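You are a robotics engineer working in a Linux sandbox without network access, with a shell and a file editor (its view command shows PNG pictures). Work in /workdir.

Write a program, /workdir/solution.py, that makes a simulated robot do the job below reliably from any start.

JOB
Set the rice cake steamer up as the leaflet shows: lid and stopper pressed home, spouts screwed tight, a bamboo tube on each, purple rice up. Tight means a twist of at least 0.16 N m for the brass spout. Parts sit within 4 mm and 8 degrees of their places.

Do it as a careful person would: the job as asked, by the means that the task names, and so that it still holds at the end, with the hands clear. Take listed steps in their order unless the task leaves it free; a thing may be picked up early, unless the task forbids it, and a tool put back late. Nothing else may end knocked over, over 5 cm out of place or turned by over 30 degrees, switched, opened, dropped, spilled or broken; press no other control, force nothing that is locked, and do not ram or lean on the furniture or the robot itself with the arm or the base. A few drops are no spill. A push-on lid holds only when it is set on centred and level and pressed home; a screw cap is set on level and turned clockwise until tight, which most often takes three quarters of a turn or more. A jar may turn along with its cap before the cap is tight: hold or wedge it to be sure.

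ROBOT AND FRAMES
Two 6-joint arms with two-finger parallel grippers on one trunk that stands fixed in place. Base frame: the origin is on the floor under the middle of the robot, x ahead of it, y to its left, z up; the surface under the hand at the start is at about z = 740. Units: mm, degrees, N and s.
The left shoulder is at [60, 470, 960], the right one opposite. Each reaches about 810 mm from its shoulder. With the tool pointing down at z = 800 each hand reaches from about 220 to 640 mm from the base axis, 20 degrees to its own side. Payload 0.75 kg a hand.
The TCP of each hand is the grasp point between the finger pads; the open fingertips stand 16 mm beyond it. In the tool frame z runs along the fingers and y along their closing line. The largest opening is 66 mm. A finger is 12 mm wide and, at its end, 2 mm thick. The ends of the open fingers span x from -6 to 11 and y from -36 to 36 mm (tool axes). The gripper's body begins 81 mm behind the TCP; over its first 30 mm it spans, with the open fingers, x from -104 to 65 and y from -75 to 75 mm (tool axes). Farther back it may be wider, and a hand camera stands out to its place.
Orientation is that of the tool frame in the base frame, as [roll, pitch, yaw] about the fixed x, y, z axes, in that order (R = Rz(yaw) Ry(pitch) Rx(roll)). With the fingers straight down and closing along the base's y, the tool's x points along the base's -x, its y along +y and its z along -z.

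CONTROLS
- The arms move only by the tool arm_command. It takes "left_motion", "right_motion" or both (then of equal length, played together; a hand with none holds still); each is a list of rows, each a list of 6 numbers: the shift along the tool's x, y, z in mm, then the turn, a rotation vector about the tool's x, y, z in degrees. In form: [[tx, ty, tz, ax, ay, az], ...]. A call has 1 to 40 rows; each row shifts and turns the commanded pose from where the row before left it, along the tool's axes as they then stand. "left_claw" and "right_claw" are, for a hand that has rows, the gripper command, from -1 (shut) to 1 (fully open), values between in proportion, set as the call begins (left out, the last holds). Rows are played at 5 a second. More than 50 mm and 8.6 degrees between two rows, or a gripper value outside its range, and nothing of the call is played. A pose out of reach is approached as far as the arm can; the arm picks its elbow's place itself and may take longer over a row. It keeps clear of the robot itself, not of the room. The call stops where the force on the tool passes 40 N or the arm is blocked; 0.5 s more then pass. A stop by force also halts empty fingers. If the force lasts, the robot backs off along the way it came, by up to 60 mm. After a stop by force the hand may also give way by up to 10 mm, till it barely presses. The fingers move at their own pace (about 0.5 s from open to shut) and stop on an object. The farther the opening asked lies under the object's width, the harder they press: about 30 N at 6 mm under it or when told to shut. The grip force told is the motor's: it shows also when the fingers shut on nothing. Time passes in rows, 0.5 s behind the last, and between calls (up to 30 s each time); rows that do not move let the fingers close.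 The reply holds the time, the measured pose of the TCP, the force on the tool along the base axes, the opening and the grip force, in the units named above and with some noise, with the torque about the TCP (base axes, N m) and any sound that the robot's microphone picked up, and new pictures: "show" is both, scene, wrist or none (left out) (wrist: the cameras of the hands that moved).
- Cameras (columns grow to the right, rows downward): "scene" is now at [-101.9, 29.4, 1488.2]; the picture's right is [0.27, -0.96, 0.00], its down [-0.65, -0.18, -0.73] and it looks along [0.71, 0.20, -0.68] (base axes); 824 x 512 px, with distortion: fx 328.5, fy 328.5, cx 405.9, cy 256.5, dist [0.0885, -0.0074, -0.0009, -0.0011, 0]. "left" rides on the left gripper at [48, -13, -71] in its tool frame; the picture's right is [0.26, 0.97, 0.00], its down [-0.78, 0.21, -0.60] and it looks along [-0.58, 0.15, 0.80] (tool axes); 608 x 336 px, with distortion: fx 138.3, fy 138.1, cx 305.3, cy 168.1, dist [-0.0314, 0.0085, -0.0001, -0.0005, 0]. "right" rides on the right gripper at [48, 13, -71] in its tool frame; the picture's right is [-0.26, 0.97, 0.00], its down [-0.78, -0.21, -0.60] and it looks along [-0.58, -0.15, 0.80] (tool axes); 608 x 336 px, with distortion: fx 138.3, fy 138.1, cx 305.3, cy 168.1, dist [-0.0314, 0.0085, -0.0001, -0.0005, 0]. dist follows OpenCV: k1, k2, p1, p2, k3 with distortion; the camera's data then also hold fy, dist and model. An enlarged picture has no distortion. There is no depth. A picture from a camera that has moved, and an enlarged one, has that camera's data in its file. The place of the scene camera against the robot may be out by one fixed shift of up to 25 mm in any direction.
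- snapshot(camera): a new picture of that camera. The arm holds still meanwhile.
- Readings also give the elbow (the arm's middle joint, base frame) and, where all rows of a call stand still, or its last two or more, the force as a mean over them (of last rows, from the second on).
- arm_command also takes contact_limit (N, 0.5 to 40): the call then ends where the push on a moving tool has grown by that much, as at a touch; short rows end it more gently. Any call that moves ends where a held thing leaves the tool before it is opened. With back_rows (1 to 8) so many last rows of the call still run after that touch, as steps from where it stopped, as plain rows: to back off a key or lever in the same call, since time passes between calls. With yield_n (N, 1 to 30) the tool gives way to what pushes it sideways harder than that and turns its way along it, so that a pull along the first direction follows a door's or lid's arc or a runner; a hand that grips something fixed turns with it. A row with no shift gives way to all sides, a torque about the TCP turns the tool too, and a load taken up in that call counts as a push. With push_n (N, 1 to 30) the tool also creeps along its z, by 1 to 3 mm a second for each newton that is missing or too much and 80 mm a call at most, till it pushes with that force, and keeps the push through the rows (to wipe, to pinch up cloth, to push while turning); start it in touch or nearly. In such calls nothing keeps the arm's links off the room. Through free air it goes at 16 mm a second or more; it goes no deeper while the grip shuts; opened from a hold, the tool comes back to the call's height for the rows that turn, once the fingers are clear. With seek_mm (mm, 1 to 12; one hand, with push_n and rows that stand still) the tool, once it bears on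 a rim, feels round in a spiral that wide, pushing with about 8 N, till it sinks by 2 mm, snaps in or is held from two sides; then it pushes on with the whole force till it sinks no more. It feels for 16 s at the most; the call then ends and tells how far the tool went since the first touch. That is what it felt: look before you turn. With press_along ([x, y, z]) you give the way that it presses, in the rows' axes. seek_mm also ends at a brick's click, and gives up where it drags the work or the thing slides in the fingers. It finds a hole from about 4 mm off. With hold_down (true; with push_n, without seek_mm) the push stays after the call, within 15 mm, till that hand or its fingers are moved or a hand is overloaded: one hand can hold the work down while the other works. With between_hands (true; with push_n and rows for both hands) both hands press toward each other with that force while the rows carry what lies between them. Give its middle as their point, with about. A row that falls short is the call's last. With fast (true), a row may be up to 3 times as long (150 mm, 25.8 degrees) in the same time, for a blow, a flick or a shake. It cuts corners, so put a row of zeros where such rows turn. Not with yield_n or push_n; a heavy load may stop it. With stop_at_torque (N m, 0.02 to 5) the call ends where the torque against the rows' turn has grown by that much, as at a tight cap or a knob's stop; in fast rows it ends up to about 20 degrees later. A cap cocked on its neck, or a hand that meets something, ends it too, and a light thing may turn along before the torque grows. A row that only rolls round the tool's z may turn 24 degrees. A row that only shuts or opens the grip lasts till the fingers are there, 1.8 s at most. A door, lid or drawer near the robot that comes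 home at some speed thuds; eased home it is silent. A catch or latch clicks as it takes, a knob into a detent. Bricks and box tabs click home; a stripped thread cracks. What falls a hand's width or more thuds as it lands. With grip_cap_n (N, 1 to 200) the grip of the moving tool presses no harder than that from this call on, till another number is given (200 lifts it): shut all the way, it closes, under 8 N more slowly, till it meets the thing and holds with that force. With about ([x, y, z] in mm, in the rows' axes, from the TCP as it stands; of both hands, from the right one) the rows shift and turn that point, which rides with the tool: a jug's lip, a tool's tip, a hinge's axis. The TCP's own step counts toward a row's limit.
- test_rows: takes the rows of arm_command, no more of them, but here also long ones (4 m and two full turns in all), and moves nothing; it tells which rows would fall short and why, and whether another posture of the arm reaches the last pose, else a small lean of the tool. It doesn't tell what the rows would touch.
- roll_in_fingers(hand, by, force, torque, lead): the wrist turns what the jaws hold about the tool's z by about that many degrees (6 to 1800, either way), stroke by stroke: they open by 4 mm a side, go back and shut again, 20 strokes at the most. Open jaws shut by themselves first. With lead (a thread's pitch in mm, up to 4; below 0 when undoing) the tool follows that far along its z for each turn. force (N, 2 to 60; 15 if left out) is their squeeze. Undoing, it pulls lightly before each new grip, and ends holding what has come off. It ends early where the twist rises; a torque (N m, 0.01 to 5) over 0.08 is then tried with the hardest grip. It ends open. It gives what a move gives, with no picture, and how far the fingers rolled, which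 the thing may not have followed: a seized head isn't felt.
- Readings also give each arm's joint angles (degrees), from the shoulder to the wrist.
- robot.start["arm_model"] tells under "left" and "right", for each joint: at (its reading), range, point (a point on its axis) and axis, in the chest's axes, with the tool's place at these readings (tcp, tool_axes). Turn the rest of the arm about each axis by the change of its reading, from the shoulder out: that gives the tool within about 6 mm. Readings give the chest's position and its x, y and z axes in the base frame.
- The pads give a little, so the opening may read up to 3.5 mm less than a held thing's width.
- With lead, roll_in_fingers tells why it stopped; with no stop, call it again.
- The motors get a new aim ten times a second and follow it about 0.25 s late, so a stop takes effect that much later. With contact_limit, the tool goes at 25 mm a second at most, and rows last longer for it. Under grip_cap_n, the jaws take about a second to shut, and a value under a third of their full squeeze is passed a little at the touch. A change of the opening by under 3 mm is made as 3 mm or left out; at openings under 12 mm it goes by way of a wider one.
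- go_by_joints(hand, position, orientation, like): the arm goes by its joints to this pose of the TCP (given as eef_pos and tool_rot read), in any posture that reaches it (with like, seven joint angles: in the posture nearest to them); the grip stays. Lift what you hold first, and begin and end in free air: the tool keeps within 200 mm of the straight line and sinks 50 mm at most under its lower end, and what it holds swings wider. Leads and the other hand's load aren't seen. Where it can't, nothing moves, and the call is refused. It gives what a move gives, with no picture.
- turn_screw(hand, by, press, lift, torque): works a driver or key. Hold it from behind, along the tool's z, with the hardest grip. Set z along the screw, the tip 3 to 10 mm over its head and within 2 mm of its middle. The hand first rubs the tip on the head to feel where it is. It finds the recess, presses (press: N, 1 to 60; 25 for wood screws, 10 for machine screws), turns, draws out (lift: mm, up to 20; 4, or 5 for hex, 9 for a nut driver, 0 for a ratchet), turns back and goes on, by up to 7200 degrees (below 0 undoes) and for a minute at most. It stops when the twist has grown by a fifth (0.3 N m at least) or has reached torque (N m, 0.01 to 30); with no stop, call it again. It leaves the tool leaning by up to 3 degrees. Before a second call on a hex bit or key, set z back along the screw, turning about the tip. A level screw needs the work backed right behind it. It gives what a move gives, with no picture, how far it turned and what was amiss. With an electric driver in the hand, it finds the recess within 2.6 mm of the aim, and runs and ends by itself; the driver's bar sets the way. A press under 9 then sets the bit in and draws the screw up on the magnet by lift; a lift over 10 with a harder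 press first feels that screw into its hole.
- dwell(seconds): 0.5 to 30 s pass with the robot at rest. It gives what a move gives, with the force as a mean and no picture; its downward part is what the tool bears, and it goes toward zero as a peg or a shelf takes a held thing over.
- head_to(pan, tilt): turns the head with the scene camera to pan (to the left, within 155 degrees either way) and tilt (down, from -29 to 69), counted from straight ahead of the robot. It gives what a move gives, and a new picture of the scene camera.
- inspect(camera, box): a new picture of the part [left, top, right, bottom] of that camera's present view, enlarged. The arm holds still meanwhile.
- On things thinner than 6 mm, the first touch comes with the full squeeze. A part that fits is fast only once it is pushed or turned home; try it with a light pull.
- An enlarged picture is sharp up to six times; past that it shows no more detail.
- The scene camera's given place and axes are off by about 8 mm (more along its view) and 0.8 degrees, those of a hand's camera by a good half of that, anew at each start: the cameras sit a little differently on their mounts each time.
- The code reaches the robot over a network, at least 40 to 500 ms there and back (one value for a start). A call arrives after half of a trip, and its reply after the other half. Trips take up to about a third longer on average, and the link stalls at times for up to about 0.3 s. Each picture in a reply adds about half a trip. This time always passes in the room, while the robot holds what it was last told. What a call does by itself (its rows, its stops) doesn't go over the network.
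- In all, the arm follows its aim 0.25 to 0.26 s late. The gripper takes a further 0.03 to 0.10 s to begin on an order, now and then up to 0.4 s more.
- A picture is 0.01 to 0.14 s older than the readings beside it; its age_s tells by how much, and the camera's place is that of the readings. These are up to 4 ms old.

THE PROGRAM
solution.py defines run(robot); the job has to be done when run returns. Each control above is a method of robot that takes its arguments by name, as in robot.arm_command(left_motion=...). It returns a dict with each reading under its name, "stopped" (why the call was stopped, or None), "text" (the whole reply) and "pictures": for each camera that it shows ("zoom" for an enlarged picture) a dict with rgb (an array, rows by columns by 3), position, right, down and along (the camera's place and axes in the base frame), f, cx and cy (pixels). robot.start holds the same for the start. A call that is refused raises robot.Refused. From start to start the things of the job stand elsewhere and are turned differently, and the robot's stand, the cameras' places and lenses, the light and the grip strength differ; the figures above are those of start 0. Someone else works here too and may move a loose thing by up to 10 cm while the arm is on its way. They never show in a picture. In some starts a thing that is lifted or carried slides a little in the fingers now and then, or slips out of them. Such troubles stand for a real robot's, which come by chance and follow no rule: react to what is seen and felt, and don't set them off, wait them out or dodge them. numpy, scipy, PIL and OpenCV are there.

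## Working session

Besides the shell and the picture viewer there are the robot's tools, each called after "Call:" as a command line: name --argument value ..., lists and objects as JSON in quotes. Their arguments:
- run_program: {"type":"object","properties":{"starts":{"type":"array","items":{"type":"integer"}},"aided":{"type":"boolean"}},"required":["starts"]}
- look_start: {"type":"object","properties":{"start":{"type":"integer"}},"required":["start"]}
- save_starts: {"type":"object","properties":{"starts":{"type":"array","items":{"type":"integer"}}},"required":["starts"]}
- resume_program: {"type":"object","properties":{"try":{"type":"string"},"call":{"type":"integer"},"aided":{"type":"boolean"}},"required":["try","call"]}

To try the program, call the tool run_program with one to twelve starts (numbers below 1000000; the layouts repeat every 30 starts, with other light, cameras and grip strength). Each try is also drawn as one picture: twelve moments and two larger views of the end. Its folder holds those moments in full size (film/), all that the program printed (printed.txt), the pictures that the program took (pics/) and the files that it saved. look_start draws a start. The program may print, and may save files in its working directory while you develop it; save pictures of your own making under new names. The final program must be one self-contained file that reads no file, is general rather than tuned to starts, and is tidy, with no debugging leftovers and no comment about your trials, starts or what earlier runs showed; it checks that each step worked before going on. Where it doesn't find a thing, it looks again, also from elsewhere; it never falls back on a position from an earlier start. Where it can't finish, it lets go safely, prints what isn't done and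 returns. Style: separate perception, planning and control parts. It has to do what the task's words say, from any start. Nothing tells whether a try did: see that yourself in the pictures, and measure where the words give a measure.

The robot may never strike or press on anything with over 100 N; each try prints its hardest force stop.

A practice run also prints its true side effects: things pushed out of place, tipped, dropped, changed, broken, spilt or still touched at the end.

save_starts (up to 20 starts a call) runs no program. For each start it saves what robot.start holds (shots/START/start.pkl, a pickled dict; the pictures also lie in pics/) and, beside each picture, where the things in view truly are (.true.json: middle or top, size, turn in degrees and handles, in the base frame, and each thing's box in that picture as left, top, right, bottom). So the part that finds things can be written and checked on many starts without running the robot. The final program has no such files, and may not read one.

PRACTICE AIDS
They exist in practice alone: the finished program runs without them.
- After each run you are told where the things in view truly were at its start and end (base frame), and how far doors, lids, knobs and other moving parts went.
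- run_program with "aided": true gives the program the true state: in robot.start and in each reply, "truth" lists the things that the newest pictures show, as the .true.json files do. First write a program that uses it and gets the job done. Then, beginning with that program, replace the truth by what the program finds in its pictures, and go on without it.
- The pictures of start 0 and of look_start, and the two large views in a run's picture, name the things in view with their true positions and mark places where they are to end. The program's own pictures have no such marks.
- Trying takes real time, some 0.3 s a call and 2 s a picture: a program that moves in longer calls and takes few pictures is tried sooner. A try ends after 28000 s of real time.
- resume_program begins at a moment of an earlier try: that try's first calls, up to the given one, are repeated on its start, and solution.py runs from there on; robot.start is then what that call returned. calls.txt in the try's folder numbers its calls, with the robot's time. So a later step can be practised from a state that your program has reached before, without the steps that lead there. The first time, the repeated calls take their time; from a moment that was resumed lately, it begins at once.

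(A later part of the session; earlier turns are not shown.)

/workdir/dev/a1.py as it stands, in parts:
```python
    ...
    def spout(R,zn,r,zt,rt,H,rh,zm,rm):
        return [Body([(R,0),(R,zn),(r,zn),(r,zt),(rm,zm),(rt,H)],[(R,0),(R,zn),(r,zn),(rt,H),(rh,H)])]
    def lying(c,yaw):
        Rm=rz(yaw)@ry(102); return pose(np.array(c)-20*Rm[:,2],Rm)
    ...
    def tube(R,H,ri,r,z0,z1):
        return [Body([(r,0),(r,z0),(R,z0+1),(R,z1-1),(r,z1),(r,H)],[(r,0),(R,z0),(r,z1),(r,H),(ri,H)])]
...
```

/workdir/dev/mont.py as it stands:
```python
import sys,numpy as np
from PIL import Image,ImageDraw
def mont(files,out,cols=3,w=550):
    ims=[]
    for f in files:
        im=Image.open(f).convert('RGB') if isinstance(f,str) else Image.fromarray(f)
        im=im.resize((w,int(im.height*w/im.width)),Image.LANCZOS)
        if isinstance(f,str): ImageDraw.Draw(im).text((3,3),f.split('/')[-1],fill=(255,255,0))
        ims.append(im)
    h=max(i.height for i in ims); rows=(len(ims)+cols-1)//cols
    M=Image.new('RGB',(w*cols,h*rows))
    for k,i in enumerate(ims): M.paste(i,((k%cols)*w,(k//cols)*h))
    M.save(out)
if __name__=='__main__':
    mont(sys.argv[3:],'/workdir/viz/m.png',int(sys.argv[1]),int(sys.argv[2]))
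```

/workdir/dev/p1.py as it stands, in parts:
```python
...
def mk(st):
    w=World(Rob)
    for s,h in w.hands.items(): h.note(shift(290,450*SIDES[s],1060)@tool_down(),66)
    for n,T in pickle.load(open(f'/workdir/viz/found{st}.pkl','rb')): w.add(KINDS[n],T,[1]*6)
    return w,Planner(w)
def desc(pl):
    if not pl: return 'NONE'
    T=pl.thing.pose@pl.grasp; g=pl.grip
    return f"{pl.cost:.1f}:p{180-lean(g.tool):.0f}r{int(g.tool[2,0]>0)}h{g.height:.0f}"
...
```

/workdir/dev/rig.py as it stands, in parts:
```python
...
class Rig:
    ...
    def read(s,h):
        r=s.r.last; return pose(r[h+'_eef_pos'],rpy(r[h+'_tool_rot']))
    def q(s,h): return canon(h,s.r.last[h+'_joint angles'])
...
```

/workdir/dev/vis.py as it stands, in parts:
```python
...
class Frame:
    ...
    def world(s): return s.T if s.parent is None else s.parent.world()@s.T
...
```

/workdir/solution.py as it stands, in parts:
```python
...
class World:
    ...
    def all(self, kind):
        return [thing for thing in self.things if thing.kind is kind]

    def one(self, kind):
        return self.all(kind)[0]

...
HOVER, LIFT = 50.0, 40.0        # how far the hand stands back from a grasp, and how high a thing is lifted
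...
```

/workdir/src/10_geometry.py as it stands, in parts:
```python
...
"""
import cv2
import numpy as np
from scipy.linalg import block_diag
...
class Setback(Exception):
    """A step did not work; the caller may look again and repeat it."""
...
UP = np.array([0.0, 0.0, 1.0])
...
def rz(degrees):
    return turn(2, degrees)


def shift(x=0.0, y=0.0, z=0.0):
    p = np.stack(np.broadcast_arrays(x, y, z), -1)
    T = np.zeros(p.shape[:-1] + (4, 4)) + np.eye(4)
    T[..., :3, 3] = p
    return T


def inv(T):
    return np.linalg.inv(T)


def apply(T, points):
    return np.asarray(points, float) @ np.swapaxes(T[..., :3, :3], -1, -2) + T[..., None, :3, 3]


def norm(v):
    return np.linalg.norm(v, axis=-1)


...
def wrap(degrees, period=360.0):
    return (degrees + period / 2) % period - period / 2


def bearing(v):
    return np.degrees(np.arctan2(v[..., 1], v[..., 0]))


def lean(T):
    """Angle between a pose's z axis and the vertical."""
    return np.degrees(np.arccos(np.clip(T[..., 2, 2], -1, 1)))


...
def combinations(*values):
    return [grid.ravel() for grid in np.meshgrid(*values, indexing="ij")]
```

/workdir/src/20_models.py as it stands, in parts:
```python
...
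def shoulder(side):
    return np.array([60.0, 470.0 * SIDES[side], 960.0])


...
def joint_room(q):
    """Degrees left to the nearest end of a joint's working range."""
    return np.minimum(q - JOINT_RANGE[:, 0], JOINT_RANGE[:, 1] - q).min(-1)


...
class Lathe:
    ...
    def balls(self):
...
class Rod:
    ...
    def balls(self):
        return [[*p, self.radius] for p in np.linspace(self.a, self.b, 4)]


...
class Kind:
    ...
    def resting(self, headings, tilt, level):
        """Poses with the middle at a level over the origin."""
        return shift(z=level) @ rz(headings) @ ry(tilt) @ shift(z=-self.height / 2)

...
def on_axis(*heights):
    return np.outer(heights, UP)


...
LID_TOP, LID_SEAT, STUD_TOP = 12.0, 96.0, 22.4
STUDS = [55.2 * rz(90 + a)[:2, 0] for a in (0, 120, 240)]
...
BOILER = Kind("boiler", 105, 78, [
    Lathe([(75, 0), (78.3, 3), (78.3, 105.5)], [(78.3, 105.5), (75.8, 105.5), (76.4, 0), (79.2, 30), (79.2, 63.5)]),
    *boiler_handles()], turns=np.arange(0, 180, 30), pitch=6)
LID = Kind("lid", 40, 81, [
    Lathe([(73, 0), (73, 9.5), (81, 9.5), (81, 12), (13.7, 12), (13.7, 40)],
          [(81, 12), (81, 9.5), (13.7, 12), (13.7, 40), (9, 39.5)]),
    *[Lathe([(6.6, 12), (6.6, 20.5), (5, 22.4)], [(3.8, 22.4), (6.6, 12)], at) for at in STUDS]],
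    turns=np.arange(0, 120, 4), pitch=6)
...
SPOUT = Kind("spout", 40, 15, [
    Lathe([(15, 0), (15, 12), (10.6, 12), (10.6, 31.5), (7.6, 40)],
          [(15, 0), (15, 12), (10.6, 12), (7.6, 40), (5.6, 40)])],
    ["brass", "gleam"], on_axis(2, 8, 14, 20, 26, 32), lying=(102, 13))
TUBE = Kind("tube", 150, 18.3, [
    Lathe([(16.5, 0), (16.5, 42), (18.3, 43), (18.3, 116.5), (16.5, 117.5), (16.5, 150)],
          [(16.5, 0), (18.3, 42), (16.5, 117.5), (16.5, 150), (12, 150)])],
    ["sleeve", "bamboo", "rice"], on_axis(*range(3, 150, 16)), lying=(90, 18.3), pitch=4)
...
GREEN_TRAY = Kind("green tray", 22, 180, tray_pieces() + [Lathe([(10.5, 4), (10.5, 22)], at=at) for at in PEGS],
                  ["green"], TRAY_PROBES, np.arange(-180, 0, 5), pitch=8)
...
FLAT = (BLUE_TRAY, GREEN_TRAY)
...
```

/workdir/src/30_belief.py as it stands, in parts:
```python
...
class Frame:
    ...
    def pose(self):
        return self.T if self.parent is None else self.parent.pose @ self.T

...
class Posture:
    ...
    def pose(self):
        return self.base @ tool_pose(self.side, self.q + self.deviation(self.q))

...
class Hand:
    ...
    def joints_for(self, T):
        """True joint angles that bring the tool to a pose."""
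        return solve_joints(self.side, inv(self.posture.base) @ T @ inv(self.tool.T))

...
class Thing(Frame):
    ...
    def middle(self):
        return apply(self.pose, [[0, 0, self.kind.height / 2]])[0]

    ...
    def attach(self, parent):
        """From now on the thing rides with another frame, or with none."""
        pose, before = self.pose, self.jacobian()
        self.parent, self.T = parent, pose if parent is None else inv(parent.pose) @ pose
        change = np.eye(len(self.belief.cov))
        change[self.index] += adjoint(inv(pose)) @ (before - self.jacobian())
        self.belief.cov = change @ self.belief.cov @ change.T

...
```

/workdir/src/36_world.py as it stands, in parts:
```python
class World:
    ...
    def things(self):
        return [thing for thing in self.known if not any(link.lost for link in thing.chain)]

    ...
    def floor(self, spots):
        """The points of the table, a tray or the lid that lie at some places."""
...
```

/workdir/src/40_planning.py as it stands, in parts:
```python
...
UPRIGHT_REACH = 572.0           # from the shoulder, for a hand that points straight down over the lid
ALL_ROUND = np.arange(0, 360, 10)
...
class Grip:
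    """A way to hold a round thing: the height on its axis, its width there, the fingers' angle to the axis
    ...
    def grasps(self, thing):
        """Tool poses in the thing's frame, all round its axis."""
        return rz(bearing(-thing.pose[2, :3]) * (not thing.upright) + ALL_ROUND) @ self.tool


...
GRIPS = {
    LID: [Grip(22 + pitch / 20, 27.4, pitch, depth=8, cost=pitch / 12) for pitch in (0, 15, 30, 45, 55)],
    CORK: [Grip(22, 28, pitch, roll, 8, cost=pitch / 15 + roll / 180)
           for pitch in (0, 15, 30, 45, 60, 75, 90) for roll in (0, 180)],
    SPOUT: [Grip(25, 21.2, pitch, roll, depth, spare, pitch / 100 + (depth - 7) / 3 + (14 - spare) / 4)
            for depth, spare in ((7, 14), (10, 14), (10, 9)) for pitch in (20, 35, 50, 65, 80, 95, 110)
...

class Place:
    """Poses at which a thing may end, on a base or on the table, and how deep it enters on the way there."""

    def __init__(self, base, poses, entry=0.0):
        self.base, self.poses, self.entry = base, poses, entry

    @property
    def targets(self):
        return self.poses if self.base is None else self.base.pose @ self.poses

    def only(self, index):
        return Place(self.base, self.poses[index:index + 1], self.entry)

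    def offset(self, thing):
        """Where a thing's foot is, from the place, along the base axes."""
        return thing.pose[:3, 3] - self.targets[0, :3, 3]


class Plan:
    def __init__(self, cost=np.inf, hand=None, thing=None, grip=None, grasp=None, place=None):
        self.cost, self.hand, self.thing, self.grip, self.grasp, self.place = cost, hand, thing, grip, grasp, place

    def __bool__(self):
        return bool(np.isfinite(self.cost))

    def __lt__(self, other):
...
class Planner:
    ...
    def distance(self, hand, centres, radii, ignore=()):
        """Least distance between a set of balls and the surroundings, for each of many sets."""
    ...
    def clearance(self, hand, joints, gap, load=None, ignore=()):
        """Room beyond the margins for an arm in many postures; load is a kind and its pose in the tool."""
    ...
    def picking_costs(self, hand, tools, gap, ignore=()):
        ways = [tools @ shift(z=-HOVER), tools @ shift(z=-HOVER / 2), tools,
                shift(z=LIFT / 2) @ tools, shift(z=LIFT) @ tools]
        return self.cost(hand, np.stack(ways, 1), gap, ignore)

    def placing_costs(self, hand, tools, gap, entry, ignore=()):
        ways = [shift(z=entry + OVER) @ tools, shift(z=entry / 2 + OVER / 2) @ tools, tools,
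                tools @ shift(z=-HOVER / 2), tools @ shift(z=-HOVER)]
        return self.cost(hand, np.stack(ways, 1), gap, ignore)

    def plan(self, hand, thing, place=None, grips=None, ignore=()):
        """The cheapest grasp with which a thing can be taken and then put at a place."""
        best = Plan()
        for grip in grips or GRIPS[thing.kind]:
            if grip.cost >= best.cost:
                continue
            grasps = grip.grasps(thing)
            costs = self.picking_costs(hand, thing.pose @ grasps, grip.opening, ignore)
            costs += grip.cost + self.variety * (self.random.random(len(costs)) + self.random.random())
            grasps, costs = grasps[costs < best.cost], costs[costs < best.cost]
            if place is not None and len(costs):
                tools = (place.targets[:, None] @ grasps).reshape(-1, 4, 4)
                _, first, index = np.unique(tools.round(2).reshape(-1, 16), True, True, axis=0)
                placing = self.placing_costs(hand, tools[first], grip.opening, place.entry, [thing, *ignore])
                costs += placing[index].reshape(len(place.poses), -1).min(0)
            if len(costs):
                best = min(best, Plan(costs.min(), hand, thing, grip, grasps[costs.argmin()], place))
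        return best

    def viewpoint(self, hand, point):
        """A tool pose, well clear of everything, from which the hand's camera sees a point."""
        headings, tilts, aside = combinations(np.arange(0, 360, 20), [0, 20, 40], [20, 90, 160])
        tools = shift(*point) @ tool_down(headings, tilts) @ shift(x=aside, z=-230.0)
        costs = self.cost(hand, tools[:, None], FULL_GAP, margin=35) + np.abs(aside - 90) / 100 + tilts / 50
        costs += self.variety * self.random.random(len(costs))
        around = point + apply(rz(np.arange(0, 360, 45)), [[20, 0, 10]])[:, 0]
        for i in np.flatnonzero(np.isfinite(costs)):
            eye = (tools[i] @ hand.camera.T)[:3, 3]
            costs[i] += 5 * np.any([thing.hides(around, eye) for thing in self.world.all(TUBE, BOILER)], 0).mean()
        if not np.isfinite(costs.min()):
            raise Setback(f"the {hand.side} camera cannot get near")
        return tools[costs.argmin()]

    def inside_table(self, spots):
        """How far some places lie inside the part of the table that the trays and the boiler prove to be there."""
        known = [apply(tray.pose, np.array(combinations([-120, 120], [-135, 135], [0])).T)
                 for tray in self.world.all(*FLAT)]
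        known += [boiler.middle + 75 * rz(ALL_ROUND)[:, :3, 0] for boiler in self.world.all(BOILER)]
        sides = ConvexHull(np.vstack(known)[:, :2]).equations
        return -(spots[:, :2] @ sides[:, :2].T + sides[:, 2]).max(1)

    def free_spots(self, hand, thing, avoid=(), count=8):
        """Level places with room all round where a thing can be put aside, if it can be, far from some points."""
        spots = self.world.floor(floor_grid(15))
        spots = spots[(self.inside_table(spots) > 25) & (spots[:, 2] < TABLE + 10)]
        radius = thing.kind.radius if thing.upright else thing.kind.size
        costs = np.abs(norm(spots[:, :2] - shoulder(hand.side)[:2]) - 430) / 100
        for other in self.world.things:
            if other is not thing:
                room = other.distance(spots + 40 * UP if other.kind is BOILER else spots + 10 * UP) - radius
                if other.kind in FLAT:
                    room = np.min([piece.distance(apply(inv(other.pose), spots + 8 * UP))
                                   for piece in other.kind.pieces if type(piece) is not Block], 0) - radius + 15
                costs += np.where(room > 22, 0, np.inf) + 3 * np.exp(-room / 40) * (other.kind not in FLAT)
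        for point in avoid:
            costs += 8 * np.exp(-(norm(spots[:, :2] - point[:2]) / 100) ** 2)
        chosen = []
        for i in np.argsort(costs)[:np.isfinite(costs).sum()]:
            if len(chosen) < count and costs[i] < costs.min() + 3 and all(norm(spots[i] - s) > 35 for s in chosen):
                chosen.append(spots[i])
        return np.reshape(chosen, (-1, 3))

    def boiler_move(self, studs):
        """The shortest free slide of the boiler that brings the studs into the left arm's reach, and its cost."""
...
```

```bash
cd /workdir; cat > /tmp/x.py <<'E'
import sys
src=open('/workdir/dev/p1.py').read().split("if __name__")[0]; exec(src)
for st,at in (('315',(371,-420)),('315',(349,-328)),('378',(656,-269)),('62',(652,-226)),('94',(349,-282)),('188',(491,-292)),('157',(489,-242))):
    w,p=mk(st); L,R=w.hands.values(); sp=min(w.all(SPOUT),key=lambda s:norm(s.middle[:2]-at)); tr=w.one(GREEN_TRAY)
    loc=inv(tr.pose)@sp.pose
    print(st,sp.middle.round(),'axis',bearing(sp.pose[:3,2]).round(),lean(sp.pose).round(),'in tray foot',loc[:3,3].round(),'tip',apply(loc,on_axis(40))[0].round(),'R',norm(sp.middle[:2]-shoulder('right')[:2]).round(),'az',bearing(sp.middle-shoulder('right')).round())
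    for h,wd,d,sp_ in ((25,21.2,10,9),(6,30,8,9)):
      row=[]
      for pitch in (50,65,80,95,110,125,140):
        best=[-99,-99]
        for roll in (0,180):
            g=Grip(h,wd,pitch,roll,d,sp_); T=sp.pose@g.grasps(sp); T=T[T[:,2,2]<-0.3]
            ways=np.stack([T@shift(z=-HOVER),T,shift(z=LIFT)@T],1); q=R.joints_for(ways); ok=joint_room(q).min(1)>0
            if ok.any():
                for i,ign in enumerate((w.all(TUBE),w.all(TUBE)+[tr])):
                    best[i]=max(best[i],p.clearance(R,q[ok],g.opening,ignore=ign).min(1).max())
        row.append(f'{pitch}:{best[0]:.1f}/{best[1]:.1f}')
      print('    h',h,' '.join(row))
E
timeout 300 python3 /tmp/x.py; python3 dev/mont.py 2 824 runs/013_start{315,378,62,94}/pics/009_zoom.png
```

```text
315 [ 371. -420.  757.] axis -109.0 102.0 in tray foot [  77. -103.   22.] tip [ 110. -123.   14.] R 315.0 az 9.0
    h 25 50:-30.2/-30.2 65:-4.9/3.2 80:-1.7/3.6 95:-1.2/3.7 110:-0.7/2.5 125:-1.0/0.6 140:-1.6/-0.5
    h 6 50:-11.8/-11.8 65:1.2/3.5 80:0.8/3.5 95:1.0/3.5 110:2.1/3.5 125:2.5/3.5 140:1.5/3.5
315 [ 349. -328.  757.] axis -50.0 102.0 in tray foot [ -18. -125.   21.] tip [  17. -106.   13.] R 322.0 az 26.0
    h 25 50:-2.7/1.2 65:-1.6/3.5 80:-1.6/3.6 95:-1.0/3.7 110:-1.1/2.5 125:-2.0/0.6 140:-2.6/-0.5
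    h 6 50:-3.5/-0.1 65:1.5/3.5 80:1.9/3.5 95:2.1/3.5 110:2.3/3.5 125:1.8/3.5 140:1.5/3.5
378 [ 656. -269.  753.] axis 104.0 103.0 in tray foot [ 30. 158.  19.] tip [ -8. 149.  10.] R 629.0 az 19.0
    h 25 50:-99.0/-99.0 65:-6.4/-4.8 80:-5.1/-2.1 95:-5.1/-1.2 110:-4.4/1.4 125:-5.2/-2.0 140:-5.4/-4.8
    h 6 50:-99.0/-99.0 65:-7.9/-4.2 80:-4.2/-1.1 95:-4.0/2.9 110:-3.2/3.0 125:-4.1/-1.1 140:-4.7/-4.2
62 [ 652. -226.  753.] axis 43.0 102.0 in tray foot [ 29. 150.  18.] tip [  2. 178.  10.] R 640.0 az 22.0
    h 25 50:-99.0/-99.0 65:-99.0/-99.0 80:-99.0/-99.0 95:-99.0/-99.0 110:-1.3/-1.3 125:0.6/0.6 140:-0.5/-0.5
    h 6 50:-99.0/-99.0 65:-99.0/-99.0 80:-99.0/-99.0 95:-99.0/-99.0 110:-4.9/2.6 125:-0.6/3.5 140:-0.2/3.5
94 [ 349. -282.  757.] axis 117.0 102.0 in tray foot [  -6. -107.   22.] tip [ -40. -126.   13.] R 344.0 az 33.0
    h 25 50:-3.1/3.2 65:-2.0/3.5 80:-1.7/3.6 95:-0.9/3.7 110:-0.8/2.5 125:-1.7/0.6 140:-2.3/-0.5
    h 6 50:-2.0/3.5 65:-0.7/3.5 80:-0.4/3.5 95:0.5/3.5 110:0.7/3.5 125:-0.3/3.5 140:-0.7/3.5
188 [ 491. -292.  757.] axis 103.0 101.0 in tray foot [ 2. 26. 21.] tip [-37.  20.  13.] R 467.0 az 22.0
    h 25 50:-4.0/3.2 65:3.1/3.5 80:3.6/3.6 95:3.7/3.7 110:2.5/2.5 125:0.6/0.6 140:-0.5/-0.5
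    h 6 50:-0.9/3.5 65:-0.9/3.5 80:-1.0/3.5 95:-0.6/3.5 110:-0.4/3.5 125:-1.2/3.5 140:-1.5/3.5
157 [ 489. -242.  757.] axis -79.0 101.0 in tray foot [-11. 113.  22.] tip [ 27. 121.  14.] R 485.0 az 28.0
    h 25 50:-4.1/3.2 65:-1.3/3.5 80:-0.7/3.6 95:0.2/3.7 110:0.1/2.5 125:-0.8/0.6 140:-1.3/-0.5
    h 6 50:0.5/3.5 65:0.6/3.5 80:1.0/3.5 95:1.9/3.5 110:1.3/3.5 125:0.6/3.5 140:0.5/3.5
```

View /workdir/viz/m.png

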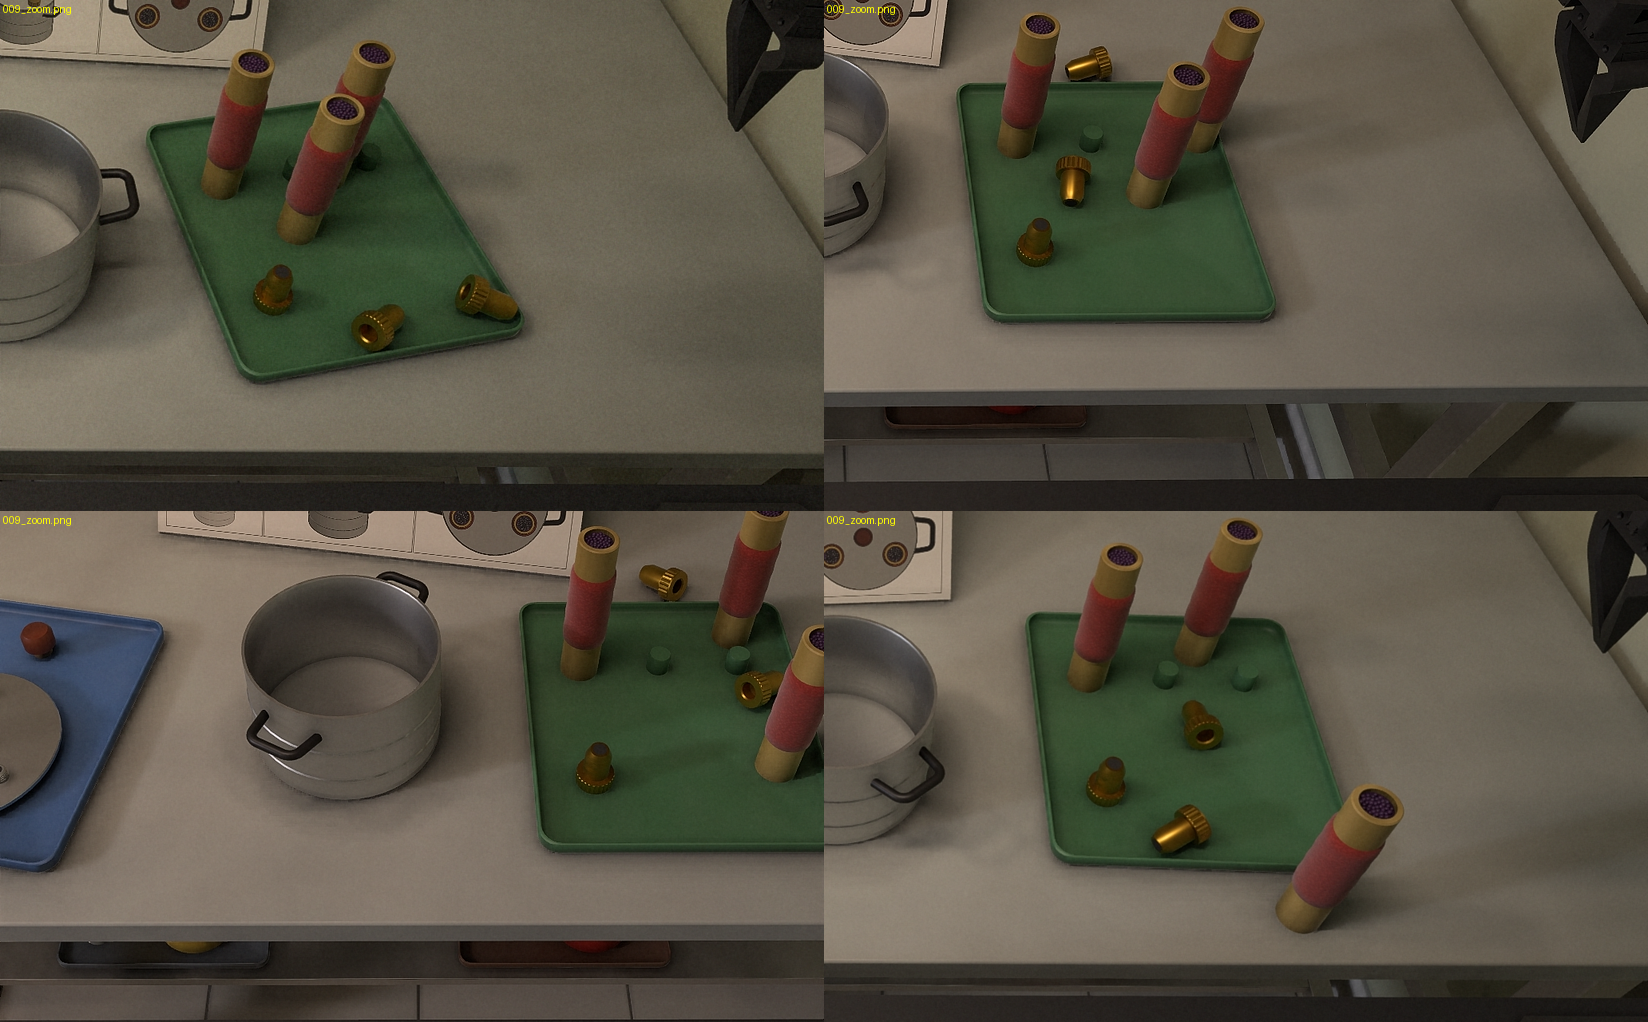

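```bash
cd /workdir; python3 - <<'E'
p='/workdir/src/40_planning.py'; s=open(p).read()
s=s.replace('''

class Place:''','''
# Grips that free an awkwardly lying spout, to lay it down elsewhere: by the nut, end to end, or by the nozzle.
FREEING_GRIPS = [Grip(6, 30, pitch, roll, depth, 10, abs(pitch - 102) / 30 + (depth - 9) / 2)
                 for depth in (9, 11.5) for pitch in (102, 85, 120, 135, 68) for roll in (0, 180)] \\
    + [Grip(20, 40, 90, roll, depth, 11, 2 + (depth - 9) / 2) for depth in (9, 12) for roll in (90, -90)] \\
    + [Grip(25, 21.2, pitch, roll, 9, 10, 1) for pitch in (102, 85, 120) for roll in (0, 180)]


class Place:''')
old=s[s.index('    def plan(self, hand'):s.index('    def viewpoint(')]
new='''    def plan(self, hand, thing, place=None, grips=None, ignore=()):
        """The cheapest grasp with which a thing can be taken and then put at a place."""
        best = Plan()
        for grip in grips or GRIPS[thing.kind]:
            if grip.cost >= best.cost:
                continue
            grasps = grip.grasps(thing)
            costs = self.picking_costs(hand, thing.pose @ grasps, grip.opening, ignore)
            costs += grip.cost + self.variety * (self.random.random(len(costs)) + self.random.random())
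            grasps, costs = grasps[costs < best.cost], costs[None, costs < best.cost]
            if place is not None and len(grasps):
                tools = (place.targets[:, None] @ grasps).reshape(-1, 4, 4)
                _, first, index = np.unique(tools.round(2).reshape(-1, 16), True, True, axis=0)
                placing = self.placing_costs(hand, tools[first], grip.opening, place.entry, [thing, *ignore])
                costs = costs + placing[index].reshape(len(place.poses), -1)
            if len(grasps):
                target, grasp = np.unravel_index(costs.argmin(), costs.shape)
                best = min(best, Plan(costs.min(), hand, thing, grip, grasps[grasp], place, target))
        return best

    def next_move(self, hands, things, place):
        """A plan that takes one of some things to a place, or else one that clears the way for that."""
        pairs = list(itertools.product(hands, things))
        tubes = [tube for tube in self.world.all(TUBE) if not tube.fitted and tube not in things]
        for count in range(len(tubes) + 1):
            options = []
            for aside in itertools.combinations(tubes, count):
                plan = min(self.plan(hand, thing, place, ignore=aside) for hand, thing in pairs) \\
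                    or min(self.lay_better(hand, thing, place, aside) for hand, thing in pairs)
                options += [(plan, aside)] if plan else []
            for plan, aside in sorted(options, key=lambda option: option[0].cost + 5 * (option[0].place is not place)):
                move = min(self.clear_away(tube, plan, aside) for tube in aside) if aside else plan
                if move:
                    return move
        raise Setback(f"no way to take the {things[0].kind.name}")

    def lay_better(self, hand, thing, place, ignore):
        """A plan that moves a thing to where it can be taken to its place from."""
        grips = FREEING_GRIPS if thing.kind is SPOUT and not thing.upright else None
        if not self.plan(hand, thing, None, grips, ignore):
            return Plan()
        targets = self.aside(hand, thing, thing.pose, ignore=ignore)
        if not thing.upright:
            facing = bearing(targets[:, :3, 2]) - bearing(shoulder(hand.side) - targets[:, :3, 3])
            targets = targets[np.abs(wrap(facing)) < 125]
        return self.move_so_that(hand, thing, targets, grips, ignore, lambda: self.plan(hand, thing, place, None, ignore))

    def clear_away(self, tube, plan, aside):
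        """A plan that moves a tube out of the way of another plan."""
        avoid = [spout.middle for spout in self.world.all(SPOUT) if spout.parent is None]
        avoid += list(apply(plan.thing.pose @ plan.grasp, on_axis(-90, -180)))
        others = [other for other in aside if other is not tube]
        targets = self.aside(plan.hand, tube, tube.pose, avoid)
        return self.move_so_that(plan.hand, tube, targets, None, (),
                                 lambda: self.plan(plan.hand, plan.thing, plan.place, [plan.grip], others))

    def move_so_that(self, hand, thing, targets, grips, ignore, sequel):
        """A plan that moves a thing to one of some targets, after which the sequel has a plan too."""
        for _ in range(8):
            plan = self.plan(hand, thing, Place(None, targets), grips, ignore) if len(targets) else Plan()
            if not plan:
                break
            target, was = targets[plan.target], (thing.T, thing.parent)
            thing.T, thing.parent = target, None
            possible = sequel()
            thing.T, thing.parent = was
            same = norm(apply(targets, on_axis(thing.kind.height / 2))[:, 0] - apply(target, on_axis(thing.kind.height / 2))) < 5
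            if possible:
                plan.place = Place(None, targets[same] if thing.upright else target[None])
                return plan
            targets = targets[~same]
        return Plan()

    def aside(self, hand, thing, rest, avoid=(), ignore=()):
        """Poses at free spots in which a thing rests as it does at another pose."""
        middle = apply(rest, on_axis(thing.kind.height / 2))[0]
        level = thing.kind.height / 2 if abs(rest[2, 2]) > 0.9 else thing.kind.lying[1]
        spots = self.free_spots(hand, thing, avoid, ignore)
        return (shift(*spots.T)[:, None] @ rz(ALL_ROUND[::2]) @ shift(*(level * UP - middle)) @ rest).reshape(-1, 4, 4)

'''
s=s.replace(old,new)
s=s.replace('''    def __init__(self, cost=np.inf, hand=None, thing=None, grip=None, grasp=None, place=None):
        self.cost, self.hand, self.thing, self.grip, self.grasp, self.place = cost, hand, thing, grip, grasp, place
''','''    """How a hand takes a thing, and to which of a place's poses. With an infinite cost it counts as false."""

    def __init__(self, cost=np.inf, hand=None, thing=None, grip=None, grasp=None, place=None, target=0):
        self.cost, self.hand, self.thing, self.grip, self.grasp = cost, hand, thing, grip, grasp
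        self.place, self.target = place, target
''')
s=s.replace('''        return bool(np.isfinite(self.cost))
''','''        return bool(np.isfinite(self.cost))
''')
s=s.replace("def free_spots(self, hand, thing, avoid=(), count=8):","def free_spots(self, hand, thing, avoid=(), ignore=(), count=8):")
s=s.replace('''            if other is not thing:
                room = other''','''            if other is not thing and other not in ignore:
                room = other''')
s=s.replace("costs[i] < costs.min() + 3 and ","")
open(p,'w').write(s)
p='/workdir/src/10_geometry.py'; s=open(p).read()
s=s.replace("import cv2\n","import itertools\n\nimport cv2\n"); open(p,'w').write(s)
E
cat > dev/p2.py <<'E'
exec(open('/workdir/dev/p1.py').read().split("if __name__")[0])
def scramble(w,rng):
    tr=w.one(GREEN_TRAY); move=w.all(TUBE)+w.all(SPOUT)
    keep=[min(w.all(TUBE),key=lambda t:norm(t.middle[:2]-apply(tr.pose,[[-70,60,0]])[0,:2])),min(w.all(SPOUT),key=lambda t:lean(t.pose))]
    for t in move:
        if t not in keep: t.lost=True
    for t in move:
        if t in keep: continue
        for _ in range(500):
            xy=apply(tr.pose,[[rng.uniform(-50,130),rng.uniform(-175,175),0]])[0,:2]; f=w.floor(xy[None])[0]
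            T=shift(*f)@(rz(0) if t.kind is TUBE else SPOUT.resting(rng.uniform(0,360),102,13)); b=t.kind.balls(); c=apply(T,b[:,:3])
            ok=all((o.distance(c)-b[:,3]).min()>8 for o in w.things if o.kind not in FLAT)
            ok&=min((pc.distance(apply(inv(tr.pose),c))-b[:,3]).min() for pc in tr.kind.pieces if type(pc) is not Block)>0
            if ok and norm(xy-shoulder('right')[:2])<660: t.T=T; t.lost=False; break
for arg in sys.argv[1:]:
    st,_,seed=arg.partition(':'); w,p=mk(st); L,R=w.hands.values(); lid,bo=w.one(LID),w.one(BOILER); t0=time.process_time(); out=[]
    if seed: scramble(w,np.random.default_rng(int(seed)+int(st)*1000))
    studs=np.c_[STUDS,[12]*3]
    opts=[(p.boiler_move(apply(bo.pose@rz(a),studs)),a) for a in (0,60)]; (move,c),a=min(opts,key=lambda o:o[0][1])
    lid.T=bo.pose@shift(z=LID_SEAT)@rz(a); lid.attach(bo); bo.T=shift(*move)@bo.T
    stage=(rz([30,150,270])@shift(52,0,LID_TOP)); stage=stage[norm((lid.pose@stage)[:,:2,3]-shoulder('left')[:2])<UPRIGHT_REACH+5]
    order=list(np.argsort(norm(apply(lid.pose,studs)-shoulder('right'))))
    try:
      for kind in (SPOUT,TUBE):
        todo=w.all(kind); left=list(order)
        for _ in range(12):
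            if not todo: break
            k=left[-1]
            place=Place(lid,(stage[:,None]@rz(ALL_ROUND)).reshape(-1,4,4)) if kind is SPOUT else Place(lid,shift(*studs[k]+12*UP)@rz(ALL_ROUND),28)
            pl=p.next_move([R],todo,place); t=pl.thing
            if pl.place is place:
                out.append(t.kind.name[:2]+' '+desc(pl)); todo.remove(t); left.pop(); t.T=lid.pose@shift(*studs[k]+12*UP*(kind is TUBE)); t.attach(lid); t.fitted=True
            else:
                was=t.middle; t.T=pl.place.targets[0]; out.append(f"MOVE({t.kind.name[:2]} {desc(pl)} {was[0]:.0f},{was[1]:.0f}>{t.middle[0]:.0f},{t.middle[1]:.0f})")
    except Setback as e: out.append(f'FAIL {e} '+' '.join(f'{t.middle.round()} {bearing(t.pose[:3,2]):.0f}' for t in todo))
    if seed: out=[o if o[0]=='F' else 'M'+o[5] for o in out if o[0] in 'MF']
    print(arg,' '.join(out),'%.0fs'%(time.process_time()-t0),flush=True)
E
export OMP_NUM_THREADS=1; (timeout 550 python3 dev/p2.py 31 62 94 125 157 188 > /tmp/a.txt 2>&1 &) ; timeout 550 python3 dev/p2.py 222 253 284 315 347 378; sleep 10; cat /tmp/a.txt
```

```text
222 sp 2.8:p35r0h25 MOVE(sp 7.6:p120r0h25 597,-296>600,-350) sp 7.9:p95r1h25 tu 2.0:p55r0h100 tu 2.1:p55r0h100 tu 1.9:p40r0h100 6s
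253 sp 2.3:p20r0h25 sp 5.2:p80r0h25 MOVE(sp 2.3:p102r1h6 481,-337>420,-305) sp 6.5:p80r1h25 tu 2.1:p55r0h100 tu 2.0:p40r0h100 tu 1.9:p40r0h100 11s
284 sp 2.9:p35r0h25 sp 7.8:p80r1h25 MOVE(sp 3.9:p85r0h6 544,-283>450,-335) sp 4.6:p65r0h25 tu 3.1:p70r1h100 tu 2.3:p55r0h100 tu 1.9:p40r0h100 10s
315 sp 2.3:p20r0h25 MOVE(sp 3.0:p102r1h6 371,-420>420,-395) sp 7.8:p65r1h25 MOVE(sp 3.5:p102r1h6 349,-328>390,-395) sp 8.2:p80r1h25 tu 1.9:p55r1h100 tu 1.9:p55r1h100 tu 1.9:p55r1h100 18s
347 sp 2.3:p20r0h25 sp 6.3:p80r0h25 sp 6.6:p80r1h25 tu 2.0:p55r0h100 tu 2.1:p55r0h100 tu 1.9:p40r0h100 8s
378 sp 2.3:p20r0h25 sp 4.9:p50r1h25 MOVE(tu 1.7:p55r1h100 498,-298>405,-215) MOVE(tu 1.8:p25r0h100 557,-186>465,-80) MOVE(sp 10.6:p90r0h20 656,-269>450,-290) sp 5.7:p80r1h25 tu 2.0:p55r1h100 tu 2.1:p55r0h100 tu 1.8:p25r0h100 36s
31 sp 2.4:p20r0h25 sp 4.7:p80r1h25 sp 6.7:p50r1h25 tu 1.9:p55r1h100 tu 2.1:p55r0h100 tu 1.9:p25r0h100 8s
62 sp 2.4:p20r0h25 sp 5.9:p50r1h25 MOVE(tu 2.0:p25r0h100 585,-281>375,-50) MOVE(sp 6.8:p120r1h25 652,-226>405,-185) sp 9.8:p80r0h25 tu 2.0:p55r1h100 tu 2.0:p55r0h100 tu 1.9:p25r0h100 24s
94 sp 2.3:p20r0h25 MOVE(sp 2.9:p102r1h6 463,-325>345,-140) sp 7.3:p80r1h25 MOVE(sp 3.4:p102r0h6 349,-282>450,-380) sp 6.4:p65r1h25 tu 1.7:p55r1h100 tu 1.9:p40r0h100 tu 1.9:p25r0h100 19s
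125 sp 2.3:p20r0h25 sp 2.7:p20r0h25 sp 4.9:p80r0h25 tu 2.1:p55r0h100 tu 2.1:p40r0h100 tu 1.9:p40r0h100 7s
157 sp 2.3:p20r0h25 sp 5.5:p80r1h25 MOVE(tu 1.5:p55r1h100 543,-338>270,-290) sp 6.2:p65r0h25 tu 1.8:p55r1h100 tu 1.9:p55r1h100 tu 1.9:p55r1h100 22s
188 sp 2.2:p20r0h25 sp 4.7:p65r0h25 MOVE(tu 1.6:p55r1h100 526,-235>375,-395) sp 4.7:p80r1h25 tu 1.8:p55r1h100 tu 1.9:p55r1h100 tu 1.8:p25r0h100 16s
```

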